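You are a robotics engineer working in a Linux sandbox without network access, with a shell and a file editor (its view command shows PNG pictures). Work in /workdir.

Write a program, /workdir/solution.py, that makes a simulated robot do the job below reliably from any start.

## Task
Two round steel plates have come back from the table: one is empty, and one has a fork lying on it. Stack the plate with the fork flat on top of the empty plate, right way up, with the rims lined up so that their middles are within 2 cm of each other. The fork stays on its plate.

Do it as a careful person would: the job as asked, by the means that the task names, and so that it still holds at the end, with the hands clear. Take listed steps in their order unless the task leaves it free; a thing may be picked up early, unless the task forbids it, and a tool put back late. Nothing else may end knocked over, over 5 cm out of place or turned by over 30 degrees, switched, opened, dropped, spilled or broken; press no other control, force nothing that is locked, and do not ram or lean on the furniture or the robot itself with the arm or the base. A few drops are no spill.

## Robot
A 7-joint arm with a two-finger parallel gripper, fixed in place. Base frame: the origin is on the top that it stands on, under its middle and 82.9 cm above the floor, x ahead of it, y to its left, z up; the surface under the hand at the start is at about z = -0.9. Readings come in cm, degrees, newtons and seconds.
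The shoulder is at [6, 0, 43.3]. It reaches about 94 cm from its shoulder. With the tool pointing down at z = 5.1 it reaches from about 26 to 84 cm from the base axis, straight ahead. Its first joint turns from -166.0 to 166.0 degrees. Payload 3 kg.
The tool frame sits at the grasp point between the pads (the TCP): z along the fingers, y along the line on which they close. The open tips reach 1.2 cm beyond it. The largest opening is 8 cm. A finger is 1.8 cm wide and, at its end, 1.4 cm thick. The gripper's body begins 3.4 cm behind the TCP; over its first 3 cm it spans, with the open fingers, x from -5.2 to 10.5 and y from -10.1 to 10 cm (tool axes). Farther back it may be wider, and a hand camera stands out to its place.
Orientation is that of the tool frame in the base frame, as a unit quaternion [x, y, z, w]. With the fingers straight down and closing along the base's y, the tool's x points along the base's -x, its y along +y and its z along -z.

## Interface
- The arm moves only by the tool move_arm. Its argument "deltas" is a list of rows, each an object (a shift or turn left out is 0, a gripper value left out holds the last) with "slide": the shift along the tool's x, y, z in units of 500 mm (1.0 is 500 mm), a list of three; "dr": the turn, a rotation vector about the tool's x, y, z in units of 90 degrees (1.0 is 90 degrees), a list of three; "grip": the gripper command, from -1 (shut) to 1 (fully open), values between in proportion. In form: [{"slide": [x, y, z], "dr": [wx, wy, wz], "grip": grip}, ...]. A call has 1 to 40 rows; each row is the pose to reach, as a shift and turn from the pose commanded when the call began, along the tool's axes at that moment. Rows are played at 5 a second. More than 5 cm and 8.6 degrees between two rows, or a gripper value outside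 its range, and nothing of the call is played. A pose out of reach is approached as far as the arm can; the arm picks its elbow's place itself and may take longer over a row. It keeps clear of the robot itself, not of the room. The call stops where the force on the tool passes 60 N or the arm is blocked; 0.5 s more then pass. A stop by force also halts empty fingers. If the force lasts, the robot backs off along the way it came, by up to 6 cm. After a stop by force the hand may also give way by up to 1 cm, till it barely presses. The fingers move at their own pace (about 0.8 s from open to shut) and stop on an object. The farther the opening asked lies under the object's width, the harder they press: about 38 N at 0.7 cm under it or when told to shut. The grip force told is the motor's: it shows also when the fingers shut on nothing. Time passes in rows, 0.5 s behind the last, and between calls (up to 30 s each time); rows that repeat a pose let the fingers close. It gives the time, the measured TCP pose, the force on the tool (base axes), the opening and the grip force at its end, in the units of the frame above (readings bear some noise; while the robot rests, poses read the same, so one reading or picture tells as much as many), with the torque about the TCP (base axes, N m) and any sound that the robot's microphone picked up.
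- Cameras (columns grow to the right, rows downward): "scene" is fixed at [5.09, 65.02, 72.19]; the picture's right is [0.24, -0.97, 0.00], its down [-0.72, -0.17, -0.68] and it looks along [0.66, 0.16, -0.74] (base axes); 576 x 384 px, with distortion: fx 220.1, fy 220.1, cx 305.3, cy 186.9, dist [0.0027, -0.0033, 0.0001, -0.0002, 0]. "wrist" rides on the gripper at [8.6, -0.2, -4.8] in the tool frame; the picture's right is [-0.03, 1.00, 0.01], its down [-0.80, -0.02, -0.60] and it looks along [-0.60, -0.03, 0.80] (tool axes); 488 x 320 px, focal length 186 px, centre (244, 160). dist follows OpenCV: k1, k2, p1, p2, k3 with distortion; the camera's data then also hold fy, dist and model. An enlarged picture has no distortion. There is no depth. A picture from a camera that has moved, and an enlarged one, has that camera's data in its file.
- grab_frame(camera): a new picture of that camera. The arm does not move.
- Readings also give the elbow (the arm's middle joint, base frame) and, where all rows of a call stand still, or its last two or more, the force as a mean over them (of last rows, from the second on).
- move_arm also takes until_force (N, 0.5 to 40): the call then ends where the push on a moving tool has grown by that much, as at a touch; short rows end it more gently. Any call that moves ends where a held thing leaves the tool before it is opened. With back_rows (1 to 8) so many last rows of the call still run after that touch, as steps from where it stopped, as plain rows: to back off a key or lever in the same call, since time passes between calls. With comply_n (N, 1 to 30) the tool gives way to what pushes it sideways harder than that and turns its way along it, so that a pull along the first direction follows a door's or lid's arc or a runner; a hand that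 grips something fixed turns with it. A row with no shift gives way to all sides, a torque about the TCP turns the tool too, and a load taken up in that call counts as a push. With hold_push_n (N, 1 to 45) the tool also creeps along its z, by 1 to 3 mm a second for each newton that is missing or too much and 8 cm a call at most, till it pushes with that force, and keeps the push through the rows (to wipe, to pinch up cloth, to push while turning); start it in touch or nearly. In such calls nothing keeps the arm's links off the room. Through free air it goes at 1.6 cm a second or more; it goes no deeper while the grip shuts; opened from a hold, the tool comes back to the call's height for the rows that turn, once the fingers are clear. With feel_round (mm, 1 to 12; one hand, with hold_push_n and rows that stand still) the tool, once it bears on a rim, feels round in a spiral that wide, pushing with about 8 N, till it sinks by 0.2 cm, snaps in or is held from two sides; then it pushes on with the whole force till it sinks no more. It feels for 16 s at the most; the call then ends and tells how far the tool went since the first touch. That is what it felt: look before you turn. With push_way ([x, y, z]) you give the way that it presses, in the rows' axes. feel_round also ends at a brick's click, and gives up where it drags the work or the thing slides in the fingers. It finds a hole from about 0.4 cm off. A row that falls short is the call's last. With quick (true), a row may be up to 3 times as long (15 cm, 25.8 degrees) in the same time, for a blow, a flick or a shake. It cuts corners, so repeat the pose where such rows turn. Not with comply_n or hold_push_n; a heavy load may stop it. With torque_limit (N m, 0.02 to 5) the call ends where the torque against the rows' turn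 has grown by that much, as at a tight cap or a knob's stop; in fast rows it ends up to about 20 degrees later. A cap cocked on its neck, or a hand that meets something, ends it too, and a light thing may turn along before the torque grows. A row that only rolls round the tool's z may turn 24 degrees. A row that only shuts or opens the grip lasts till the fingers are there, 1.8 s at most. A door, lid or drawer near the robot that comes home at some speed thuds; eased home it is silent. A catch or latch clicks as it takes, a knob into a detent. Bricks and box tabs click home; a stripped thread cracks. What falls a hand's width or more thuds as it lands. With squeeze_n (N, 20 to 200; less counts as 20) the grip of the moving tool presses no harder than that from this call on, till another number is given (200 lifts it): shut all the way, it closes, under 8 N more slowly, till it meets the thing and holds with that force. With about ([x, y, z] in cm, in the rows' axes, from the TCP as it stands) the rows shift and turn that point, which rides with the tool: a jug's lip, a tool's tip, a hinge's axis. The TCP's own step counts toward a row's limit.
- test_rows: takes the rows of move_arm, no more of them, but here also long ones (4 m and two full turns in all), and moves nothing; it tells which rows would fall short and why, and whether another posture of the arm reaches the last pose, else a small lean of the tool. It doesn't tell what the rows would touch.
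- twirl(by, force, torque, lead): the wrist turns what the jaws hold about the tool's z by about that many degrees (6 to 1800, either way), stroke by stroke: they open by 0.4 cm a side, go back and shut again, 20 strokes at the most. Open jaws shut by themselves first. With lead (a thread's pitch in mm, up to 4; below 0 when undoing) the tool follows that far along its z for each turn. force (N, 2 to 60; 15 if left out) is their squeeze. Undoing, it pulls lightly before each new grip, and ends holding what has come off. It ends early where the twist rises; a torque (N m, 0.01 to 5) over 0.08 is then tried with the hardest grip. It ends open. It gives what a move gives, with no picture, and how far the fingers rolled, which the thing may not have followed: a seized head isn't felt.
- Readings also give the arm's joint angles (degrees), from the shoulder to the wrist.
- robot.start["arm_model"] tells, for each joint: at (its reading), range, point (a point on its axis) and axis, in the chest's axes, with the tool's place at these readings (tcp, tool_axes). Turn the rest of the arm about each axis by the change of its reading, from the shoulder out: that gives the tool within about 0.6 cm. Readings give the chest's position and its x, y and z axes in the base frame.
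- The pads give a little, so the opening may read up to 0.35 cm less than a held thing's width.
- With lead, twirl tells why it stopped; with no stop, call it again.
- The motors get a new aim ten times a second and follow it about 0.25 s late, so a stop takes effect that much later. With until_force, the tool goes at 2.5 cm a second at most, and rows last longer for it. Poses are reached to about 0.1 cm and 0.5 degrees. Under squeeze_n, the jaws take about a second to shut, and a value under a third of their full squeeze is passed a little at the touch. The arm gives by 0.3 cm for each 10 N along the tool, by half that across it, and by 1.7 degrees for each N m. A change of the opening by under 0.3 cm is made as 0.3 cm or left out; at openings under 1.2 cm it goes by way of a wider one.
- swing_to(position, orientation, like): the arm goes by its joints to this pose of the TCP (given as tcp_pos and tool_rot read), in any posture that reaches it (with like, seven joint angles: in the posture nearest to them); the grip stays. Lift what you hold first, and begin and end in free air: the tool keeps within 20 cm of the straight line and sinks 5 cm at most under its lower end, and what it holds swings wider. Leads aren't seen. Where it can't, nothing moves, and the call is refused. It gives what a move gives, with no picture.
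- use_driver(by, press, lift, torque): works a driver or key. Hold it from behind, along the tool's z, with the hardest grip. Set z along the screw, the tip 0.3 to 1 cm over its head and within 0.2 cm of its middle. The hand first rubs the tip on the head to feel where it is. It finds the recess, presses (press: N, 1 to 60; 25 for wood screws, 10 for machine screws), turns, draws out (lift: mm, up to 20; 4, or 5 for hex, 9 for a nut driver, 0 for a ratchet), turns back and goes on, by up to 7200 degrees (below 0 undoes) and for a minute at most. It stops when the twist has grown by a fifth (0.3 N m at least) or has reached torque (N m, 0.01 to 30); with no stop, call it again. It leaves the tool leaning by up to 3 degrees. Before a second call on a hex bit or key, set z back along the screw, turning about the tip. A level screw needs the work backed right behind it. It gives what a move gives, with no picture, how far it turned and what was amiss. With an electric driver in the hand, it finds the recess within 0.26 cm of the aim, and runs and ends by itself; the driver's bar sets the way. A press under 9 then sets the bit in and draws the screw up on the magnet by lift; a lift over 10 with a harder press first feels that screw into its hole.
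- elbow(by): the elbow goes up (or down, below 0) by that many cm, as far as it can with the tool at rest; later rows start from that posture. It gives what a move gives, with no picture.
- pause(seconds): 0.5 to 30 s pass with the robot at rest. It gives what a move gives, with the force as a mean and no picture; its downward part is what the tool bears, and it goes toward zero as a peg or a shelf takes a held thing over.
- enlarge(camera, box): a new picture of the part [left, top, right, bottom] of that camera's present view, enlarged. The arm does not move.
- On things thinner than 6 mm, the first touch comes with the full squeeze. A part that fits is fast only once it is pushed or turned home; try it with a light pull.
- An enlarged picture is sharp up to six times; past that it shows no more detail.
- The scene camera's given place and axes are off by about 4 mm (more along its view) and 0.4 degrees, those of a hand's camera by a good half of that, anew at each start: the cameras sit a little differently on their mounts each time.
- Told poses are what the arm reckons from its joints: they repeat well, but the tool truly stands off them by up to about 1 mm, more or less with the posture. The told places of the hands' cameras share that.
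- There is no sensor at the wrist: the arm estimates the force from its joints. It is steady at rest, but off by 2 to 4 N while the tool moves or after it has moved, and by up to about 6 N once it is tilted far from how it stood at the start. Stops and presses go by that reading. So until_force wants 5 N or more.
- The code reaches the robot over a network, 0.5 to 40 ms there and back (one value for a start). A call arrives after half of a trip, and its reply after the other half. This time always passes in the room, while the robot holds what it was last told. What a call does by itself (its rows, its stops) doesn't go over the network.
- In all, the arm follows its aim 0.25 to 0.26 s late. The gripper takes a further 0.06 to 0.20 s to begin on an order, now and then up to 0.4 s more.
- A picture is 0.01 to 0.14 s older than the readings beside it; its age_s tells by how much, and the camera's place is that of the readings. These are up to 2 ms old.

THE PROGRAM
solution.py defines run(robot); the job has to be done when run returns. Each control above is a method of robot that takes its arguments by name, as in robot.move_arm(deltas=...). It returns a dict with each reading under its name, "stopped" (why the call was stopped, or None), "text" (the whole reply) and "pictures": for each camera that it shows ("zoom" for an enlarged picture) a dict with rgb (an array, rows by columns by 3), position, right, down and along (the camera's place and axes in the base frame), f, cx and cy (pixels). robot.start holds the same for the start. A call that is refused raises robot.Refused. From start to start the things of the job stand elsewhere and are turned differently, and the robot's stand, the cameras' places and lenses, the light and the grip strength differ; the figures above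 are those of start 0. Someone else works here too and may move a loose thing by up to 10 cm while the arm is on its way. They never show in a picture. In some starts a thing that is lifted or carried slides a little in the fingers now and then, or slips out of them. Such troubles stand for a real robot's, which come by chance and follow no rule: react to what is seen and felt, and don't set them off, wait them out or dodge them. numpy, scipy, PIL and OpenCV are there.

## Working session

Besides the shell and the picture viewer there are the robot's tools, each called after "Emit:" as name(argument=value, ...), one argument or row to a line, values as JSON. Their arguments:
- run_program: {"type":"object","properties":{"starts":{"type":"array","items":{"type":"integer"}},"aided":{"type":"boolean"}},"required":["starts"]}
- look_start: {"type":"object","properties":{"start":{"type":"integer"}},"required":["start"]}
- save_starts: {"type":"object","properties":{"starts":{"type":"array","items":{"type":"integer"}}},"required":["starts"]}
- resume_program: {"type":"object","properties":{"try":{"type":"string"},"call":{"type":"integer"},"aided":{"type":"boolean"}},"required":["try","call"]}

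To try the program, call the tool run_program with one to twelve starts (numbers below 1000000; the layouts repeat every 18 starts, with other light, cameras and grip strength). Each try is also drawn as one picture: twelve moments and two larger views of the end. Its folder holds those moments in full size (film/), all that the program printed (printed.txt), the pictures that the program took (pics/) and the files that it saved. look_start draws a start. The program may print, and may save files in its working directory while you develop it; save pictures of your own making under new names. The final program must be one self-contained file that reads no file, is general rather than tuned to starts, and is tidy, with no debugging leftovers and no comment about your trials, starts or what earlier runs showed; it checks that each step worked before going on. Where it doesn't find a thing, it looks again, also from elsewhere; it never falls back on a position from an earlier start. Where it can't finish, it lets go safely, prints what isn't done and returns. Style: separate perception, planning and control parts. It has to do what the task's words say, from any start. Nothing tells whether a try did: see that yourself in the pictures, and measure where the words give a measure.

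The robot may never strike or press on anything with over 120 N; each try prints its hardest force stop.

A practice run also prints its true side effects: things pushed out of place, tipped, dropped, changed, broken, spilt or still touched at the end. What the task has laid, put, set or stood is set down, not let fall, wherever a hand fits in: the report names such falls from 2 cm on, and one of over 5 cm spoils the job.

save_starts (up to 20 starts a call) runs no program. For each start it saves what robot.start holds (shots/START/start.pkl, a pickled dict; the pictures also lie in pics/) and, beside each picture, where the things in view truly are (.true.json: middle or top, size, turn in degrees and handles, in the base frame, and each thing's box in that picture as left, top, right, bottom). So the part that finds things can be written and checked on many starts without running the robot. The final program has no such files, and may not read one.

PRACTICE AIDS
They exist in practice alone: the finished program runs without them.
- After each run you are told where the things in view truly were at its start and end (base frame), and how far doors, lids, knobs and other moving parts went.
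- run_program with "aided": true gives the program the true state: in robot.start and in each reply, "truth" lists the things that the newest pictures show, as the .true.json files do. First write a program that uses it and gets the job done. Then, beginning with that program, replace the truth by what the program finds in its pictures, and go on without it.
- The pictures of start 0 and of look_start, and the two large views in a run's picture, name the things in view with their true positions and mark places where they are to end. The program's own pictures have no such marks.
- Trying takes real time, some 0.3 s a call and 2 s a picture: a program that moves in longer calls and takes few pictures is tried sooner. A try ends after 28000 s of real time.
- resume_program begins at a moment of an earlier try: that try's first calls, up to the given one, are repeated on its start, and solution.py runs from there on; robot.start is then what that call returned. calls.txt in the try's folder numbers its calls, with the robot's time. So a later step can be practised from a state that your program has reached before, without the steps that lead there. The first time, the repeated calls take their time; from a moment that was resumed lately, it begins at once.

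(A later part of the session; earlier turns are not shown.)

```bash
        if self.hold:
            centre = self.hold.rim(self.arm.pose).centre
            landed = Rim.of(np.r_[centre[:2], self.target.centre[2] + 0.8], UP, self.hold.radius)
            self.plate, self.hold = self.plate._replace(rim=landed), None
        if self.arm.state["opening"] < RELEASE_OPENING - 0.3:
            self.arm.set_opening(RELEASE_OPENING)
        if self.arm.pose.position[2] < TRAVEL_Z - 5:
            self.arm.move([self.arm.pose.backed(4)], step=1.0)
            self.arm.move([self.arm.pose.shifted((TRAVEL_Z - self.arm.pose.position[2]) * UP)])


def run(robot):
    Job(robot).run()
E
cat > dev/spy.py <<'E'


# ======== practice wrapper
import pickle as _pk, builtins as _b, traceback as _tb, time as _time
np.set_printoptions(precision=2, suppress=True, linewidth=200)
_L = []; _P = []; _T = {}
def _log(*a): _L.append(' '.join(str(x) for x in a))
def print(*a): _log('PRINT', *a); _b.print(*a)
def _up(r):
    if 'truth' not in r: return
    pl = [t for t in r['truth'] if t['name'] == 'steel plate']
    if len(pl) == 2:
        if 'a' not in _T: pl.sort(key=lambda t: np.hypot(*t['centre'][:2]))
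        else:
            d = lambda x, y: np.linalg.norm(np.subtract(x['centre'], y['centre']) * [1, 1, 4]) + abs((x['yaw'] - y['yaw'] + 180) % 360 - 180) / 5
            if d(pl[0], _T['b']) < d(pl[1], _T['b']): pl = pl[::-1]
        _T['a'], _T['b'] = pl
    elif len(pl) == 1 and 'a' in _T:
        x = pl[0]; b = _T['b']
        _T['b' if abs(x['centre'][2] - b['centre'][2]) < 0.15 and level_distance(x['centre'], b['centre']) < 12 else 'a'] = x
    for t in r['truth']:
        if t['name'] == 'fork': _T['f'] = t
        elif t['name'] in ('small steel bowl', 'tea strainer', 'sponge', 'tea pan', 'dish cloth'):
            o = _T.get(t['name'])
            if o and level_distance(o['centre'], t['centre']) > 0.15: _log('MOVED', t['name'], o['centre'], t['centre'])
            _T[t['name']] = t
def _tr(): return ' | '.join('%s %s %d %d' % (k, _T[k]['centre'], _T[k]['yaw'], _T[k]['tilt']) for k in 'abf' if k in _T and 'yaw' in _T[k])
class _Spy:
    def __init__(s, r): s.r = r; s.start = r.start; s.Refused = r.Refused; s.st = r.start; _up(r.start); _log('start', _tr())
    def move_arm(s, **k):
        r = s.st = s.r.move_arm(**k); _up(r)
        _log('move n%d t%.1f' % (len(k['deltas']), r['time']), r['tcp_pos'], 'F', r['wrist_force'], 'op', r['opening'], 'J', np.round(r['joint angles']).astype(int), (r['stopped'] or '')[:70], '\n        ', _tr()); return r
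    def test_rows(s, **k):
        r = s.r.test_rows(**k); _log('test', r['text'][:300]); return r
    def grab_frame(s, camera):
        r = s.r.grab_frame(camera=camera); _up(r)
        _P.append(dict(camera=camera, pic=dict(r['pictures'][camera]), state={k: v for k, v in s.st.items() if k not in ('pictures', 'truth')}, T=dict(_T), who=[f.name for f in _tb.extract_stack()[-5:-2]]))
        _log('pic', len(_P) - 1, camera, _P[-1]['who']); return r
def _err(rim, k):
    if k not in _T: return '%s tilt %.1f r %.2f' % (rim.centre, rim.tilt, rim.radius)
    return 'err%s %s tilt %.1f/%d r %.2f' % (k, rim.centre - 1.2 * rim.normal - _T[k]['centre'], rim.tilt, _T[k]['tilt'], rim.radius)
def _nearest(rim): return min('ab', key=lambda k: np.linalg.norm(rim.centre - 1.2 * rim.normal - _T[k]['centre'])) if 'a' in _T else 'a'
def _wrap(name, show, owner=None):
    f = getattr(owner, name) if owner else globals()[name]
    def g(*a, **k):
        t = _time.process_time(); o = f(*a, **k); _log('##', name, '%.1fs' % (_time.process_time() - t), show(o, a)); return o
    if owner: setattr(owner, name, g)
    else: globals()[name] = g
_wrap('measure_held', lambda o, a: _err(o.rim, 'a') + ' q %.2f depth %.2f' % (o.score, (o.rim.centre - a[1].position) @ o.rim.normal))
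_wrap('measure_lower', lambda o, a: _err(o.rim, 'b') + ' q %.2f seen %.2f' % (o.score, o.seen))
_wrap('measure_plates', lambda o, a: [_err(p.rim, _nearest(p.rim)) + ' fork %.2f' % p.fork.score for p in o])
_wrap('plan_sides', lambda o, a: np.array(o[:2]).ravel())
_wrap('plan_route', lambda o, a: np.array([np.r_[c, s] for c, s in o[::5]]).round(0).tolist())
_wrap('look_again', lambda o, a: _err(o, 'a'), Job)
_wrap('report', lambda o, a: _err(a[0].plate.rim, 'a') + ' fork %.2f' % a[0].plate.fork.score, Job)
_run = run
def run(robot):
    try: _run(_Spy(robot))
    except Exception: _log(_tb.format_exc()); _b.print(_tb.format_exc()[-600:])
    if 'a' in _T:
        print('TRUE', np.subtract(_T['a']['centre'], _T['b']['centre']), 'tilt', _T['a']['tilt'], 'fork', np.subtract(_T['f']['centre'], _T['a']['centre']))
    open('log.txt', 'w').write('\n'.join(_L) + '\n')
    _pk.dump(dict(P=_P, start={k: v for k, v in robot.start.items() if k != 'pictures'}), open('data.pkl', 'wb'))
E
cat dev/core.py dev/spy.py > solution.py
cat > dev/t5.py <<'E'
import sys,pickle,glob,time
sys.path.insert(0,'/workdir/dev')
from core import *
np.set_printoptions(precision=2,suppress=True,linewidth=200)
def load(f):
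    r=pickle.load(open(f,'rb')); st=r['state']; pose=Pose(st['tcp_pos'],Rotation.from_quat(st['tool_rot']))
    v=View(r['pictures']['wrist']).without_hand(pose,st['opening']); v.pose=pose; v.r=r; return v
ims=[]
for d in sorted(glob.glob('runs/005*')):
    t0=time.time(); reach=Reach(pickle.load(open(f'shots/{d[-1]}/start.pkl','rb')))
    pl=[];C=[];T=[]
    for n,k in(('B','b'),('A','a')):
        vs=[load(f) for f in sorted(glob.glob(d+f'/p*_{n}.pkl'))]
        ex=[Rim.of(np.array(vs[0].r[j]['centre'])+[.5,.5,1]) for j in 'ab']
        f=measure_plates(vs,ex); c=np.array(vs[0].r[k]['centre'])+[0,0,1.2]
        p=[p for p in f if level_distance(p.rim.centre,c)<16][0]; pl.append(p)
        print(n,len(f),p.rim.centre-c,'%.1f %.2f fork %.2f'%(p.rim.tilt,p.rim.radius,p.fork.score),end=' ')
        cz=pl[0].rim.centre[2]-PLATE_HEIGHT
        a,b=map_surroundings(vs,[p.rim for p in f],cz); C.append(a);T.append(b)
    C=np.vstack(C);T=np.vstack(T); sp=Space(C,T,[p.rim for p in pl],cz)
    sides=plan_sides(sp,reach,pl[1],pl[0].rim)[0]
    hold=Hold(pinch_pose(pl[1].rim,sides[0]),pl[1].rim)
    route=plan_route(sp,hold,pl[1].rim.centre+1.9*UP,pl[0].rim,sides)
    print(np.array(sides),route[0][0][2].round(1),'%.1f'%(time.time()-t0))
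    im=np.zeros((400,440,3),'u1')
    def dot(P,col):
        u=((P[:,0]-0)*4).astype(int); v=((90-P[:,1])*4).astype(int); ok=(u>=0)&(u<440)&(v>=0)&(v<400); im[v[ok],u[ok]]=col
    dot(C,60);dot(T,(0,0,255));dot(pl[1].fork.line,255)
    for c,s in route[::4]: dot(Rim.of(c).points(),(0,255,0)); dot(hold.pose(c,s).to_base(HAND_POINTS),(0,255,255))
    ims.append(im)
cv2.imwrite('plan0.png',np.vstack([np.hstack(ims[:3]),np.hstack(ims[3:])]))
E
python3 dev/t5.py
```

```text
B 1 [ 0.17 -0.06 -0.27] 0.1 12.67 fork 0.02 A 2 [ 0.08 -0.17  0.1 ] 0.4 12.56 fork 0.94 [178.4  267.62] 5.7 5.9
B 1 [-0.    0.13 -0.36] 0.4 12.61 fork 0.05 A 2 [-0.18  0.01 -0.05] 0.1 12.52 fork 0.79 [152.69 152.97] 6.3 6.5
B 1 [-0.16  0.1  -0.16] 0.3 12.46 fork 0.03 A 2 [-0.06 -0.05 -0.05] 0.5 12.43 fork 0.84 [147.73 148.72] 8.6 6.3
B 2 [-0.3   0.06 -0.05] 0.2 12.60 fork 0.03 A 2 [-0.23  0.02  0.  ] 0.3 12.62 fork 0.89 [158.34 160.8 ] 4.5 6.3
B 1 [-0.14  0.15 -0.16] 0.1 12.61 fork 0.03 A 2 [-0.14 -0.02  0.14] 0.9 12.53 fork 0.86 [117.45 124.51] 4.1 5.8
B 1 [-0.16 -0.08 -0.34] 0.0 12.63 fork 0.05 A 2 [-0.17 -0.15 -0.32] 0.2 12.63 fork 0.74 [130.78 131.58] 3.3 5.2
```

View /workdir/plan0.png

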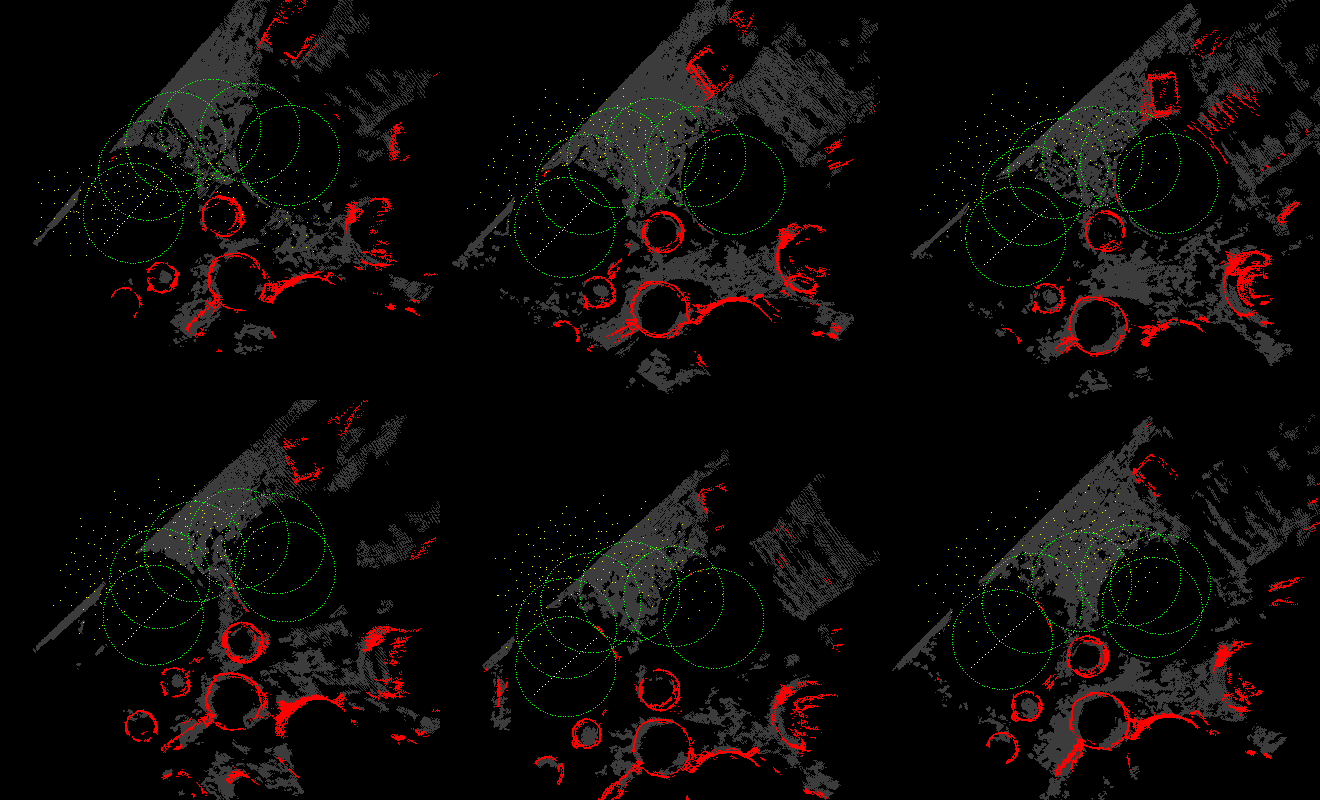

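```bash
cd /workdir && ls . dev runs && wc dev/core.py && cat dev/core.py | head -520
```

```text
.:
dev
lay.py
m0.png
m1.png
m2.png
pics
plan0.png
runs
shots
solution.py
start0
stereo0.png

dev:
base.py
core.py
mont.py
per.py
rect.py
spy.py
t1.py
t2.py
t3.py
t4.py
t5.py

runs:
002_start0
003_start0
005_start0
005_start1
005_start2
005_start3
005_start4
005_start5
  984  5441 48184 dev/core.py
"""Stack the steel plate that carries a fork on the empty one.

The plates are found as circles in space whose outlines match the edges in
several pictures; the things around them come from stereo with the hand camera.
The hand pinches the plate's wall, carries it low and level round the clutter,
lines the two rims up by sight, seats the plate by touch and checks the result.

Lengths are in cm and angles in degrees, in the base frame unless said otherwise.
"""
import copy
from collections import namedtuple

import cv2
import numpy as np
from scipy import ndimage
from scipy.spatial.transform import Rotation

# The things of the job. The radius and the rim's height only seed the search.
PLATE_RADIUS = 12.5
PLATE_HEIGHT = 2.45
WALL_INSET = 0.8            # the wall's foot lies this far inside the rim
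BEAD = 0.08                 # half the thickness of the rim's edge
RIM_Z = 2.0
FORK_LENGTH = 19.0

# The grip on the wall.
LEAN = 20.0                 # the tool leans out this far to lie along the wall
PINCH_INSET = 0.25          # the wall's middle lies this far inside the rim
PINCH_DEPTH = 0.45          # of the TCP under the rim
LEAST_DEPTH = -0.45
TIP = 1.2                   # the fingers reach this far beyond the TCP
OPENING = 2.2
RELEASE_OPENING = 1.7
WALL_IN_GRIP = (0.1, 0.9)   # openings that mean a wall is between the pads
TOUCH = 6.0                 # N

# Heights of the carried plate over where a plate stands on the counter.
LOW_LIFT = 1.9
PASS_LIFT = 4.5
HOVER_LIFT = 3.5
SEAT_LIFT = 1.7

# What counts as done.
FLAT_WITHIN = 3.0
CENTRED_WITHIN = 1.2
ATTEMPTS = 7

# The robot: its mounting slab (lower and upper corner) and its hand (tool frame).
MOUNT = np.array([[-21.0, -15.0, 5.5], [15.5, 22.5, 10.5]])
CAMERA_ON_TOOL = np.array([8.6, 0.0, -4.8])
HAND_POINTS = np.array(
    [(x, y, -3.4) for x in (-5.2, -1.8, 1.8, 5.2) for y in np.linspace(-10.2, 10.2, 7)]
    + [(x, y, -3.4) for x in (8.0, 11.0) for y in (-2.2, 2.2)]
    + [(0.0, 2.6, TIP), (0.0, 3.5, -1.0)]
    + [(x, y, -15.0) for x in (-7.0, 7.0) for y in (-7.0, 7.0)])
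TRAVEL_Z = 30.0

UP = np.array([0.0, 0.0, 1.0])


class Setback(Exception):
    """A step did not work; the job goes on from a new look."""


# ---------------------------------------------------------------- geometry

def unit(vectors):
    vectors = np.asarray(vectors, float)
    return vectors / np.maximum(np.linalg.norm(vectors, axis=-1, keepdims=True), 1e-9)


def heading(azimuth):
    angle = np.radians(azimuth)
    return np.stack([np.cos(angle), np.sin(angle), np.zeros_like(angle)], axis=-1)


def azimuth_of(vector):
    return float(np.degrees(np.arctan2(vector[1], vector[0])))


def level_distance(a, b):
    return np.linalg.norm((np.asarray(a) - np.asarray(b))[..., :2], axis=-1)


def turn_about(axis, degrees):
    return Rotation.from_rotvec(unit(axis) * degrees, degrees=True)


class Pose:
    """Place and orientation of the tool."""

    def __init__(self, position, rotation):
        self.position = np.asarray(position, float)
        self.rotation = rotation

    def to_base(self, points):
        return self.rotation.apply(points) + self.position

    def to_tool(self, points):
        return self.rotation.inv().apply(np.asarray(points) - self.position)

    def shifted(self, shift):
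        return Pose(self.position + shift, self.rotation)

    def backed(self, distance):
        return Pose(self.to_base([0.0, 0.0, -distance]), self.rotation)

    def turn_to(self, other):
        return (self.rotation.inv() * other.rotation).as_rotvec(degrees=True)

    def toward(self, other, part):
        turn = Rotation.from_rotvec(self.turn_to(other) * part, degrees=True)
        return Pose(self.position + (other.position - self.position) * part, self.rotation * turn)


class Rim:
    """A circle in space, or many at once: x, y, z, the normal's two slopes, the radius."""

    def __init__(self, numbers):
        self.numbers = np.array(numbers, float)
        self.centre = self.numbers[..., :3]
        self.radius = self.numbers[..., 5]
        slopes = self.numbers[..., 3:5]
        self.normal = unit(np.concatenate([slopes, np.ones_like(slopes[..., :1])], axis=-1))

    @classmethod
    def of(cls, centre, normal=UP, radius=PLATE_RADIUS):
        centre, normal = np.broadcast_arrays(np.asarray(centre, float), normal)
        radii = np.full(centre.shape[:-1] + (1,), radius)
        return cls(np.concatenate([centre, normal[..., :2] / normal[..., 2:], radii], axis=-1))

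    @property
    def tilt(self):
        return np.degrees(np.arccos(self.normal[..., 2]))

    def points(self, angles=np.linspace(0, 2 * np.pi, 120, endpoint=False)):
        first = unit(np.cross([0.0, 1.0, 0.0], self.normal))[..., None, :]
        second = np.cross(self.normal[..., None, :], first)
        ring = first * np.cos(angles)[:, None] + second * np.sin(angles)[:, None]
        return self.centre[..., None, :] + self.radius[..., None, None] * ring

    def foot(self):
        """The circle on which the plate's wall stands."""
        return Rim.of(self.centre - PLATE_HEIGHT * self.normal, self.normal, self.radius - WALL_INSET)


# -------------------------------------------------------------- perception

EDGE = 0.02     # least change of relative brightness per pixel at an edge
BLOOM = 0.75    # pixels by which a bright outline looks too wide

Fit = namedtuple("Fit", "rim score seen")
Fork = namedtuple("Fork", "score line")
Plate = namedtuple("Plate", "rim fork")


def sample(image, pixels, mode=cv2.INTER_LINEAR):
    grid = np.clip(pixels, -9, 9999).astype(np.float32).reshape(-1, pixels.shape[-2], 2)
    return cv2.remap(image, grid, None, mode).reshape(pixels.shape[:-1] + image.shape[2:])


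class View:
    """A picture with its camera, its edges and the part of it that nothing hides."""

    def __init__(self, picture):
        self.position = np.asarray(picture["position"], float)
        self.axes = np.array([picture[name] for name in ("right", "down", "along")], float)
        self.focal = np.array([picture["f"], picture.get("fy", picture["f"])], float)
        self.middle = np.array([picture["cx"], picture["cy"]], float) - 0.5
        self.grey = np.asarray(picture["rgb"], np.float32).mean(axis=2)
        if picture.get("dist") is not None:
            lens = np.vstack([np.c_[np.diag(self.focal), self.middle], UP])
            self.grey = cv2.undistort(self.grey, lens, np.asarray(picture["dist"], float))
        smooth = cv2.GaussianBlur(self.grey, (0, 0), 0.8)
        slope = np.dstack([cv2.Scharr(smooth, -1, 1, 0), cv2.Scharr(smooth, -1, 0, 1)]) / 32
        self.slope = slope / (cv2.GaussianBlur(self.grey, (0, 0), 6.0) + 25)[..., None]
        self.usable = np.zeros(self.grey.shape, np.uint8)
        self.usable[2:-2, 2:-2] = 1

    def project(self, points):
        local = (np.asarray(points) - self.position) @ self.axes.T
        return local[..., :2] / np.maximum(local[..., 2:], 0.3) * self.focal + self.middle

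    def on_plane(self, pixels, z):
        rays = (pixels - self.middle) / self.focal @ self.axes[:2] + self.axes[2]
        reach = (z - self.position[2]) / np.minimum(rays[..., 2], -1e-3)
        return self.position + rays * reach[..., None]

    def sees(self, pixels):
        return sample(self.usable, pixels, cv2.INTER_NEAREST) > 0

    def without(self, bodies, margin=0):
        """This view less the pixels that the convex bodies (sets of points) cover."""
        hidden = np.zeros_like(self.usable)
        for points in bodies:
            cv2.fillPoly(hidden, [cv2.convexHull(np.round(self.project(points)).astype(np.int32))], 1)
        view = copy.copy(self)
        view.usable = self.usable * (1 - cv2.dilate(hidden, np.ones((2 * margin + 1,) * 2)))
        return view

    def without_plate(self, rim, margin=3):
        return self.without([np.vstack([rim.points(), rim.foot().points()])], margin)

    def without_hand(self, pose, opening):
        outline = ((1.15, -0.3, 1.45), (1.15, 1.5, 1.45), (1.4, -0.3, -3.4), (1.4, 3.0, -3.4))
        fingers = [[(x * width, side * (opening / 2 + y), z) for x in (-1, 1) for width, y, z in outline]
                   for side in (-1, 1)]
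        palm = [(x, y, z) for x in (-2, 2.5) for y in (-10, 10) for z in (-3.5, -6)]
        return self.without([pose.to_base(body) for body in fingers + [palm]])


def rim_outline(view, rim, angles):
    """Pixels on the outer contour of a rim, and the contour's outward normals."""
    points = rim.points(angles)
    along = rim.points(angles + 0.01) - points
    points = points + BEAD * unit(np.cross(points - view.position, along))
    pixels = view.project(points)
    tangents = unit(view.project(points + along) - pixels)
    normals = np.stack([-tangents[..., 1], tangents[..., 0]], axis=-1)
    return pixels + BLOOM * normals, normals


def spread_angles(view, rim, count):
    """Angles round a rim, denser where it is near the camera."""
    angles = np.linspace(0, 2 * np.pi, 361)
    rays = unit(rim.points(angles) - view.position)
    length = np.r_[0, np.cumsum(np.linalg.norm(np.diff(rays, axis=0), axis=1) ** 0.6)]
    return np.interp(np.linspace(0, length[-1], count, endpoint=False), length, angles)


def trace_edge(view, pixels, normals, window):
    """How far along each normal the picture turns darker, and how clearly (0 to 1)."""
    steps = np.arange(-window - 1, window + 1.01, 0.5)
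    lines = pixels[:, None] + normals[:, None] * steps[:, None]
    slope = sample(view.slope, lines, cv2.INTER_CUBIC)
    fall = -(slope * normals[:, None]).sum(axis=-1)
    before, here, after = fall[:, :-2], fall[:, 1:-1], fall[:, 2:]
    peak = (here > before) & (here >= after) & (here > EDGE) & view.sees(lines)[:, 1:-1]
    peak &= here > 0.85 * np.linalg.norm(slope[:, 1:-1], axis=-1)
    merit = np.where(peak, here * np.exp(-0.7 * (steps[1:-1] / window) ** 2), 0)
    best = np.arange(len(pixels)), merit.argmax(axis=1)
    bend = np.minimum(before[best] - 2 * here[best] + after[best], -1e-6)
    shift = steps[best[1] + 1] + 0.25 * (before[best] - after[best]) / bend
    return shift * peak[best], np.minimum(here[best] / (3 * EDGE), 1) * peak[best]


def judge_rim(views, rim):
    """The share of the rim's visible outline that lies on edges, and the share that is visible."""
    hits, seen = [], []
    for view in views:
        pixels, normals = rim_outline(view, rim, spread_angles(view, rim, 160))
        shift, clarity = trace_edge(view, pixels, normals, 2)
        seen.append(view.sees(pixels))
        hits.append(clarity * np.exp(-0.5 * (shift / 0.8) ** 2) * seen[-1])
    return Fit(rim, np.sum(hits) / max(np.sum(seen), 1), np.mean(seen))


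def fit_rim(views, rim, prior, windows=(6, 3, 2, 1.5)):
    """Pull a rim onto the edges near it; prior gives further misfits for rims."""
    nudges = np.vstack([np.zeros(6), np.eye(6) * 1e-4])
    angles = [spread_angles(view, rim, 160) for view in views]
    for window in windows:
        edges = []
        for view, angle in zip(views, angles):
            pixels, normals = rim_outline(view, rim, angle)
            shift, clarity = trace_edge(view, pixels, normals, window)
            edges.append((pixels + normals * shift[:, None], normals, clarity))
        for scale in (window, window / 2, window / 3):
            nudged = Rim(rim.numbers + nudges)
            misfits = [prior(nudged)]
            for view, angle, (edge, normals, clarity) in zip(views, angles, edges):
                miss = ((rim_outline(view, nudged, angle)[0] - edge) * normals).sum(axis=-1)
                misfits.append(miss * np.sqrt(clarity) / (1 + (miss[0] / scale) ** 2))
            misfits = np.hstack(misfits)
            step = np.linalg.lstsq((misfits[1:] - misfits[0]).T / 1e-4, misfits[0], rcond=None)[0]
            rim = Rim(rim.numbers - step)
    return judge_rim(views, rim)


def near(rim, place, height, tilt, radius):
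    """A prior that keeps a rim near this one, within about the given spreads."""
    spread = np.array([place, place, height, np.radians(tilt), np.radians(tilt), radius])
    return lambda rims: (rims.numbers - rim.numbers) / spread


def rough_scores(view, rims):
    """How well each of many rims runs along edges, forgiving a few pixels."""
    size = np.linalg.norm(view.slope, axis=2)
    gain = view.usable / np.maximum(size, 3 * EDGE)
    layers = []
    for way in heading(np.arange(12) * 30.0)[:, :2].astype(np.float32):
        fall = np.maximum(-view.slope @ way - 0.8 * size, 0) * gain
        layers.append(cv2.GaussianBlur(cv2.dilate(fall, np.ones((3, 3))), (0, 0), 2.0) * view.usable)
    pixels, normals = rim_outline(view, rims, spread_angles(view, Rim(rims.numbers.mean(axis=0)), 90))
    ways = np.round(np.arctan2(normals[..., 1], normals[..., 0]) * 6 / np.pi).astype(int) % 12
    pixels = np.clip(np.round(pixels), 0, np.array(view.grey.shape[::-1]) - 1).astype(int)
    return np.array(layers)[ways, pixels[..., 1], pixels[..., 0]].mean(axis=-1)


def search_rim(views, guesses, prior, tries=8):
    """The best fit that grows from the most promising of many guesses."""
    scores = sum(rough_scores(view, guesses) for view in views)
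    fits = [fit_rim(views, Rim(guesses.numbers[k]), prior) for k in np.argsort(-scores)[:tries]]
    return max(fits, key=lambda fit: fit.score * fit.seen)


def search_near(views, rim, place, height, tilt, radius):
    """The best rim within about the given spreads of this one."""
    spread = np.array([place, place, height, np.radians(tilt), np.radians(tilt), radius])
    scatter = np.random.default_rng(0).normal(size=(2000, 6)) * np.linspace(0, 1.3, 2000)[:, None] ** 0.5
    return search_rim(views, Rim(rim.numbers + scatter * spread), near(rim, place, height, tilt, radius))


def spot_rims(view, z=RIM_Z):
    """Level, bright, plate-sized circles in one picture, the clearest first."""
    slope = (view.slope * 1000).astype(np.int16)
    edges = cv2.Canny(slope[..., 0].copy(), slope[..., 1].copy(), 30, 70, L2gradient=True)
    rows, columns = np.nonzero(edges * view.usable)
    pixels = np.c_[columns, rows].astype(float)
    points = view.on_plane(pixels, z)
    ahead = view.on_plane(pixels + unit(view.slope[rows, columns])[:, ::-1] * [0.1, -0.1], z)
    middles = points + PLATE_RADIUS * np.cross(unit(ahead - points), UP)
    bins = np.arange(-120.5, 121)
    votes = np.histogram2d(middles[:, 0], middles[:, 1], [bins, bins],
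                           weights=np.linalg.norm(points - view.position, axis=1))[0]
    votes = ndimage.gaussian_filter(votes, 1.0) - ndimage.gaussian_filter(votes, 3.0)
    peaks = np.argwhere((votes == ndimage.maximum_filter(votes, 5)) & (votes > 0))
    guesses = [Rim.of([*(bins[peak] + 0.5), z]) for peak in peaks[np.argsort(-votes[tuple(peaks.T)])[:10]]]
    fits = [fit_rim([view], guess, near(guess, 2, 0.5, 0.6, 0.1)) for guess in guesses]
    return sorted((fit for fit in fits if fit.seen > 0.3), key=lambda fit: -fit.score)


def agreed_places(views):
    """Places where two viewpoints agree on a plate, and those that one alone suggests."""
    sightings = [(view, fit.rim.centre) for view in reversed(views)
                 for fit in spot_rims(view) if fit.score > 0.65]
    agreed, suggested = [], []
    for view, place in sightings:
        backed = any(level_distance(place, other) < 3 and np.linalg.norm(view.position - witness.position) > 10
                     for witness, other in sightings)
        places = agreed if backed else suggested
        if all(level_distance(place, known) > PLATE_RADIUS for known in places):
            places.append(place)
    return agreed, suggested


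def measure_plates(views, expected):
    """Up to two plates in these views, with what shows of a fork on each."""
    seeds = list(expected)
    for view in views:
        for fit in spot_rims(view)[:3]:
            if fit.score > 0.35 and all(level_distance(fit.rim.centre, seed.centre) > 1.5 for seed in seeds):
                seeds.append(fit.rim)
    fits = [search_near(views, seed, 0.8, 0.8, 4, 0.3) for seed in seeds]
    plates = []
    while len(plates) < 2:
        good = [fit for fit in fits if fit.score > 0.7 and fit.seen > 0.25
                and abs(fit.rim.radius / PLATE_RADIUS - 1) < 0.13 and abs(fit.rim.centre[2] - RIM_Z) < 6]
        if not good:
            break
        rim = max(good, key=lambda fit: fit.score * fit.seen).rim
        plates.append(Plate(rim, find_fork(views, rim)))
        views = [view.without_plate(rim) for view in views]
        fits = [fit_rim(views, fit.rim, near(fit.rim, 1, 1, 4, 0.3)) for fit in fits
                if level_distance(fit.rim.centre, rim.centre) > 3]
    return plates


def find_fork(views, rim):
    """The fork-long streak of fine detail on a plate that stays put between views."""
    cell, half = 0.2, 60
    x, y = np.meshgrid(*[np.arange(-half, half + 1) * cell] * 2)
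    slopes = rim.numbers[3:5]
    floor = rim.centre + np.dstack([x, y, -0.55 * PLATE_HEIGHT - x * slopes[0] - y * slopes[1]])
    layers = []
    for view in views:
        pixels = view.project(floor)
        patch = cv2.GaussianBlur(np.log(sample(view.grey, pixels) + 20), (0, 0), 0.8)
        brush = cv2.getStructuringElement(cv2.MORPH_ELLIPSE, (9, 9))
        detail = cv2.morphologyEx(patch, cv2.MORPH_CLOSE, brush) - cv2.morphologyEx(patch, cv2.MORPH_OPEN, brush)
        inside = level_distance(view.on_plane(pixels, rim.centre[2]), rim.centre) < rim.radius - 1.5
        inside &= level_distance(view.on_plane(pixels, rim.foot().centre[2]), rim.centre) < rim.radius - 2.2
        layers.append(cv2.dilate(np.minimum(detail / 0.15, 1) * inside * view.sees(pixels), np.ones((3, 3))))
    detail = np.median(layers, axis=0).astype(np.float32)
    best = Fork(-1.0, None)
    for azimuth in range(0, 180, 3):
        warp = cv2.getRotationMatrix2D((half, half), azimuth, 1)
        streaks = cv2.blur(cv2.warpAffine(detail, warp, detail.shape), (int(0.8 * FORK_LENGTH / cell), 3))[:, half]
        streaks = streaks - np.maximum(np.roll(streaks, 11), np.roll(streaks, -11))
        row = streaks.argmax()
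        if streaks[row] > best.score:
            middle = rim.centre + heading(azimuth + 90) * (row - half) * cell
            line = middle + np.linspace(-0.55, 0.55, 23)[:, None] * FORK_LENGTH * heading(azimuth)
            best = Fork(float(streaks[row]), line)
    return best


def shows_fork(plate):
    return plate.fork.score > 0.25


def measure_held(view, pose, radius):
    """The rim of the plate whose wall is between the fingers."""
    random, count = np.random.default_rng(0), 6000
    angles = np.c_[random.normal(-LEAN, 4, count), random.normal(0, 6, count), random.uniform(-15, 15, count)]
    pinch = np.c_[np.zeros(count), random.normal(0.2, 0.25, count), random.uniform(-0.9, TIP, count)]
    turn = Rotation.from_euler("XYZ", angles, degrees=True)
    guesses = Rim.of(pose.to_base(pinch + turn.apply([0, -radius, 0])), (pose.rotation * turn).apply(-UP), radius)

    def wall_between_pads(rims):
        offset = pose.position - rims.centre
        height = (offset * rims.normal).sum(axis=1)
        outside = np.linalg.norm(offset - height[:, None] * rims.normal, axis=1) - rims.radius + PINCH_INSET
        return np.c_[(rims.radius - radius) / 0.002, (outside - np.tan(np.radians(LEAN)) * height) / 0.2, height / 0.5]

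    return search_rim([view], guesses, wall_between_pads, tries=20)


def measure_lower(views, uppers, expected, place):
    """The rim of the plate that shows from under another; uppers has that one for each view."""
    views = [view.without_plate(upper, 2) for view, upper in zip(views, uppers)]
    return search_near(views, expected, place, 0.1, 0.01, 0.002)


def has_moved(view, rim):
    """Whether this picture shows the plate clearly elsewhere than it was."""
    fits = [fit for fit in spot_rims(view, rim.centre[2]) if level_distance(fit.rim.centre, rim.centre) < 14]
    return bool(fits) and fits[0].score > 0.55 and level_distance(fits[0].rim.centre, rim.centre) > 3


def sweep_heights(view, others):
    """The height of what each pixel shows, from matching patches in other views; NaN where unsure."""
    def average(image):
        return cv2.blur(image, (7, 7))

    size = view.grey.shape[::-1]
    corners = np.float32([[0.3, 0.1], [0.7, 0.1], [0.7, 0.5], [0.3, 0.5]]) * np.float32(size)
    levels = view.position[2] - 1 / np.linspace(1 / 400, 1 / 15, 110)
    own = cv2.GaussianBlur(np.sqrt(view.grey), (0, 0), 0.7)
    mean = average(own)
    variance = average(own * own) - mean * mean
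    match = np.zeros((len(levels),) + own.shape, np.float32)
    for other in others:
        image = cv2.GaussianBlur(np.sqrt(other.grey), (0, 0), 0.7)
        for k, z in enumerate(levels):
            warp = cv2.getPerspectiveTransform(np.float32(other.project(view.on_plane(corners, z))), corners)
            moved = cv2.warpPerspective(image, warp, size)
            seen = cv2.warpPerspective(other.usable, warp, size, flags=cv2.INTER_NEAREST)
            moved_mean = average(moved)
            shared = average(own * moved) - mean * moved_mean
            alike = 2 * shared / (variance + average(moved * moved) - moved_mean ** 2 + 0.02)
            match[k] += np.where(seen, alike, 0.5) / len(others)
    best, top = match.argmax(axis=0), match.max(axis=0)
    rival = np.where(abs(np.arange(len(levels))[:, None, None] - best) > 4, match, -1).max(axis=0)
    return np.where((top > 0.6) & (top - rival > 0.1) & (view.usable > 0), levels[best], np.nan)


def map_surroundings(views, rims, counter_z):
    """Points on the bare counter, and points on the edges of the other things that stand on it."""
    heights = [sweep_heights(view, [other for other in views if other is not view]) for view in views]
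    counter, things = [], []
    for view, height in zip(views, heights):
        for rim in rims:
            view = view.without_plate(rim)
        rows, columns = np.nonzero((height > counter_z - 1) & (view.usable > 0))
        points = view.on_plane(np.c_[columns, rows], height[rows, columns])
        votes = sum(abs(ndimage.map_coordinates(other_height, other.project(points).T[::-1], order=0, cval=np.nan)
                        - points[:, 2]) < 0.8 for other, other_height in zip(views, heights))
        slope = (view.slope * 1000).astype(np.int16)
        edges = cv2.Canny(slope[..., 0].copy(), slope[..., 1].copy(), 50, 90, L2gradient=True)[rows, columns] > 0
        counter.append(points[(votes >= 2) & (points[:, 2] < counter_z + 0.8)])
        things.append(points[(votes >= 2) & (points[:, 2] > counter_z + 1.3) & edges])
    return without_strays(np.vstack(counter), 40), without_strays(np.vstack(things), 8)


def without_strays(points, least):
    """The points that have at least so many points within a cm or two."""
    points = points[np.abs(points).max(axis=1, initial=0) < 130]
    if not len(points):
        return points
    cells = tuple(np.round(points - points.min(axis=0)).astype(int).T)
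    counts = np.zeros(np.max(cells, axis=1) + 1, np.float32)
    np.add.at(counts, cells, 1)
    return points[27 * ndimage.uniform_filter(counts, 3, mode="constant")[cells] > least - 0.5]


# ---------------------------------------------------------------- planning

class Space:
    """How far places are from the things on the counter, and from the counter's edge."""

    def __init__(self, counter, things, rims, counter_z):
        centres = np.array([rim.centre for rim in rims])
        self.origin = np.r_[centres[:, :2].min(axis=0) - 45, counter_z]
        shape = np.r_[np.ptp(centres[:, :2], axis=0) + 90, 36].astype(int)
        for rim in rims:
            own = (level_distance(things, rim.centre) < rim.radius + 0.8) & (things[:, 2] < rim.centre[2] + 1)
            things = things[~own]
        cells = np.round(things - self.origin).astype(int)
        cells = cells[((cells[:, :2] >= 0) & (cells[:, :2] < shape[:2])).all(axis=1)]
        tops = np.full(shape[:2], -1)
        np.maximum.at(tops, (cells[:, 0], cells[:, 1]), cells[:, 2])
        grid = np.moveaxis(np.indices(shape), 0, -1) + self.origin
        solid = (np.arange(shape[2]) <= tops[..., None]) | ((grid >= MOUNT[0]) & (grid <= MOUNT[1])).all(axis=-1)
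        self.distances = ndimage.distance_transform_edt(~solid)
        borne = np.vstack([counter] + [Rim.of(rim.centre, UP, rim.radius / 2).points() for rim in rims])
        top = np.zeros(shape[:2], np.uint8)
        cv2.fillPoly(top, [cv2.convexHull(np.round(borne - self.origin)[:, [1, 0]].astype(np.int32, order="C"))], 1)
        self.insets = ndimage.distance_transform_edt(top) - ndimage.distance_transform_edt(1 - top)

    def clearance(self, points):
        return ndimage.map_coordinates(self.distances, np.moveaxis(points - self.origin, -1, 0), order=1, mode="nearest")

    def inset(self, points):
        return ndimage.map_coordinates(self.insets, np.moveaxis(points - self.origin, -1, 0)[:2], order=1, mode="nearest")


class Reach:
    """How far the arm has to stretch for a pose."""
```

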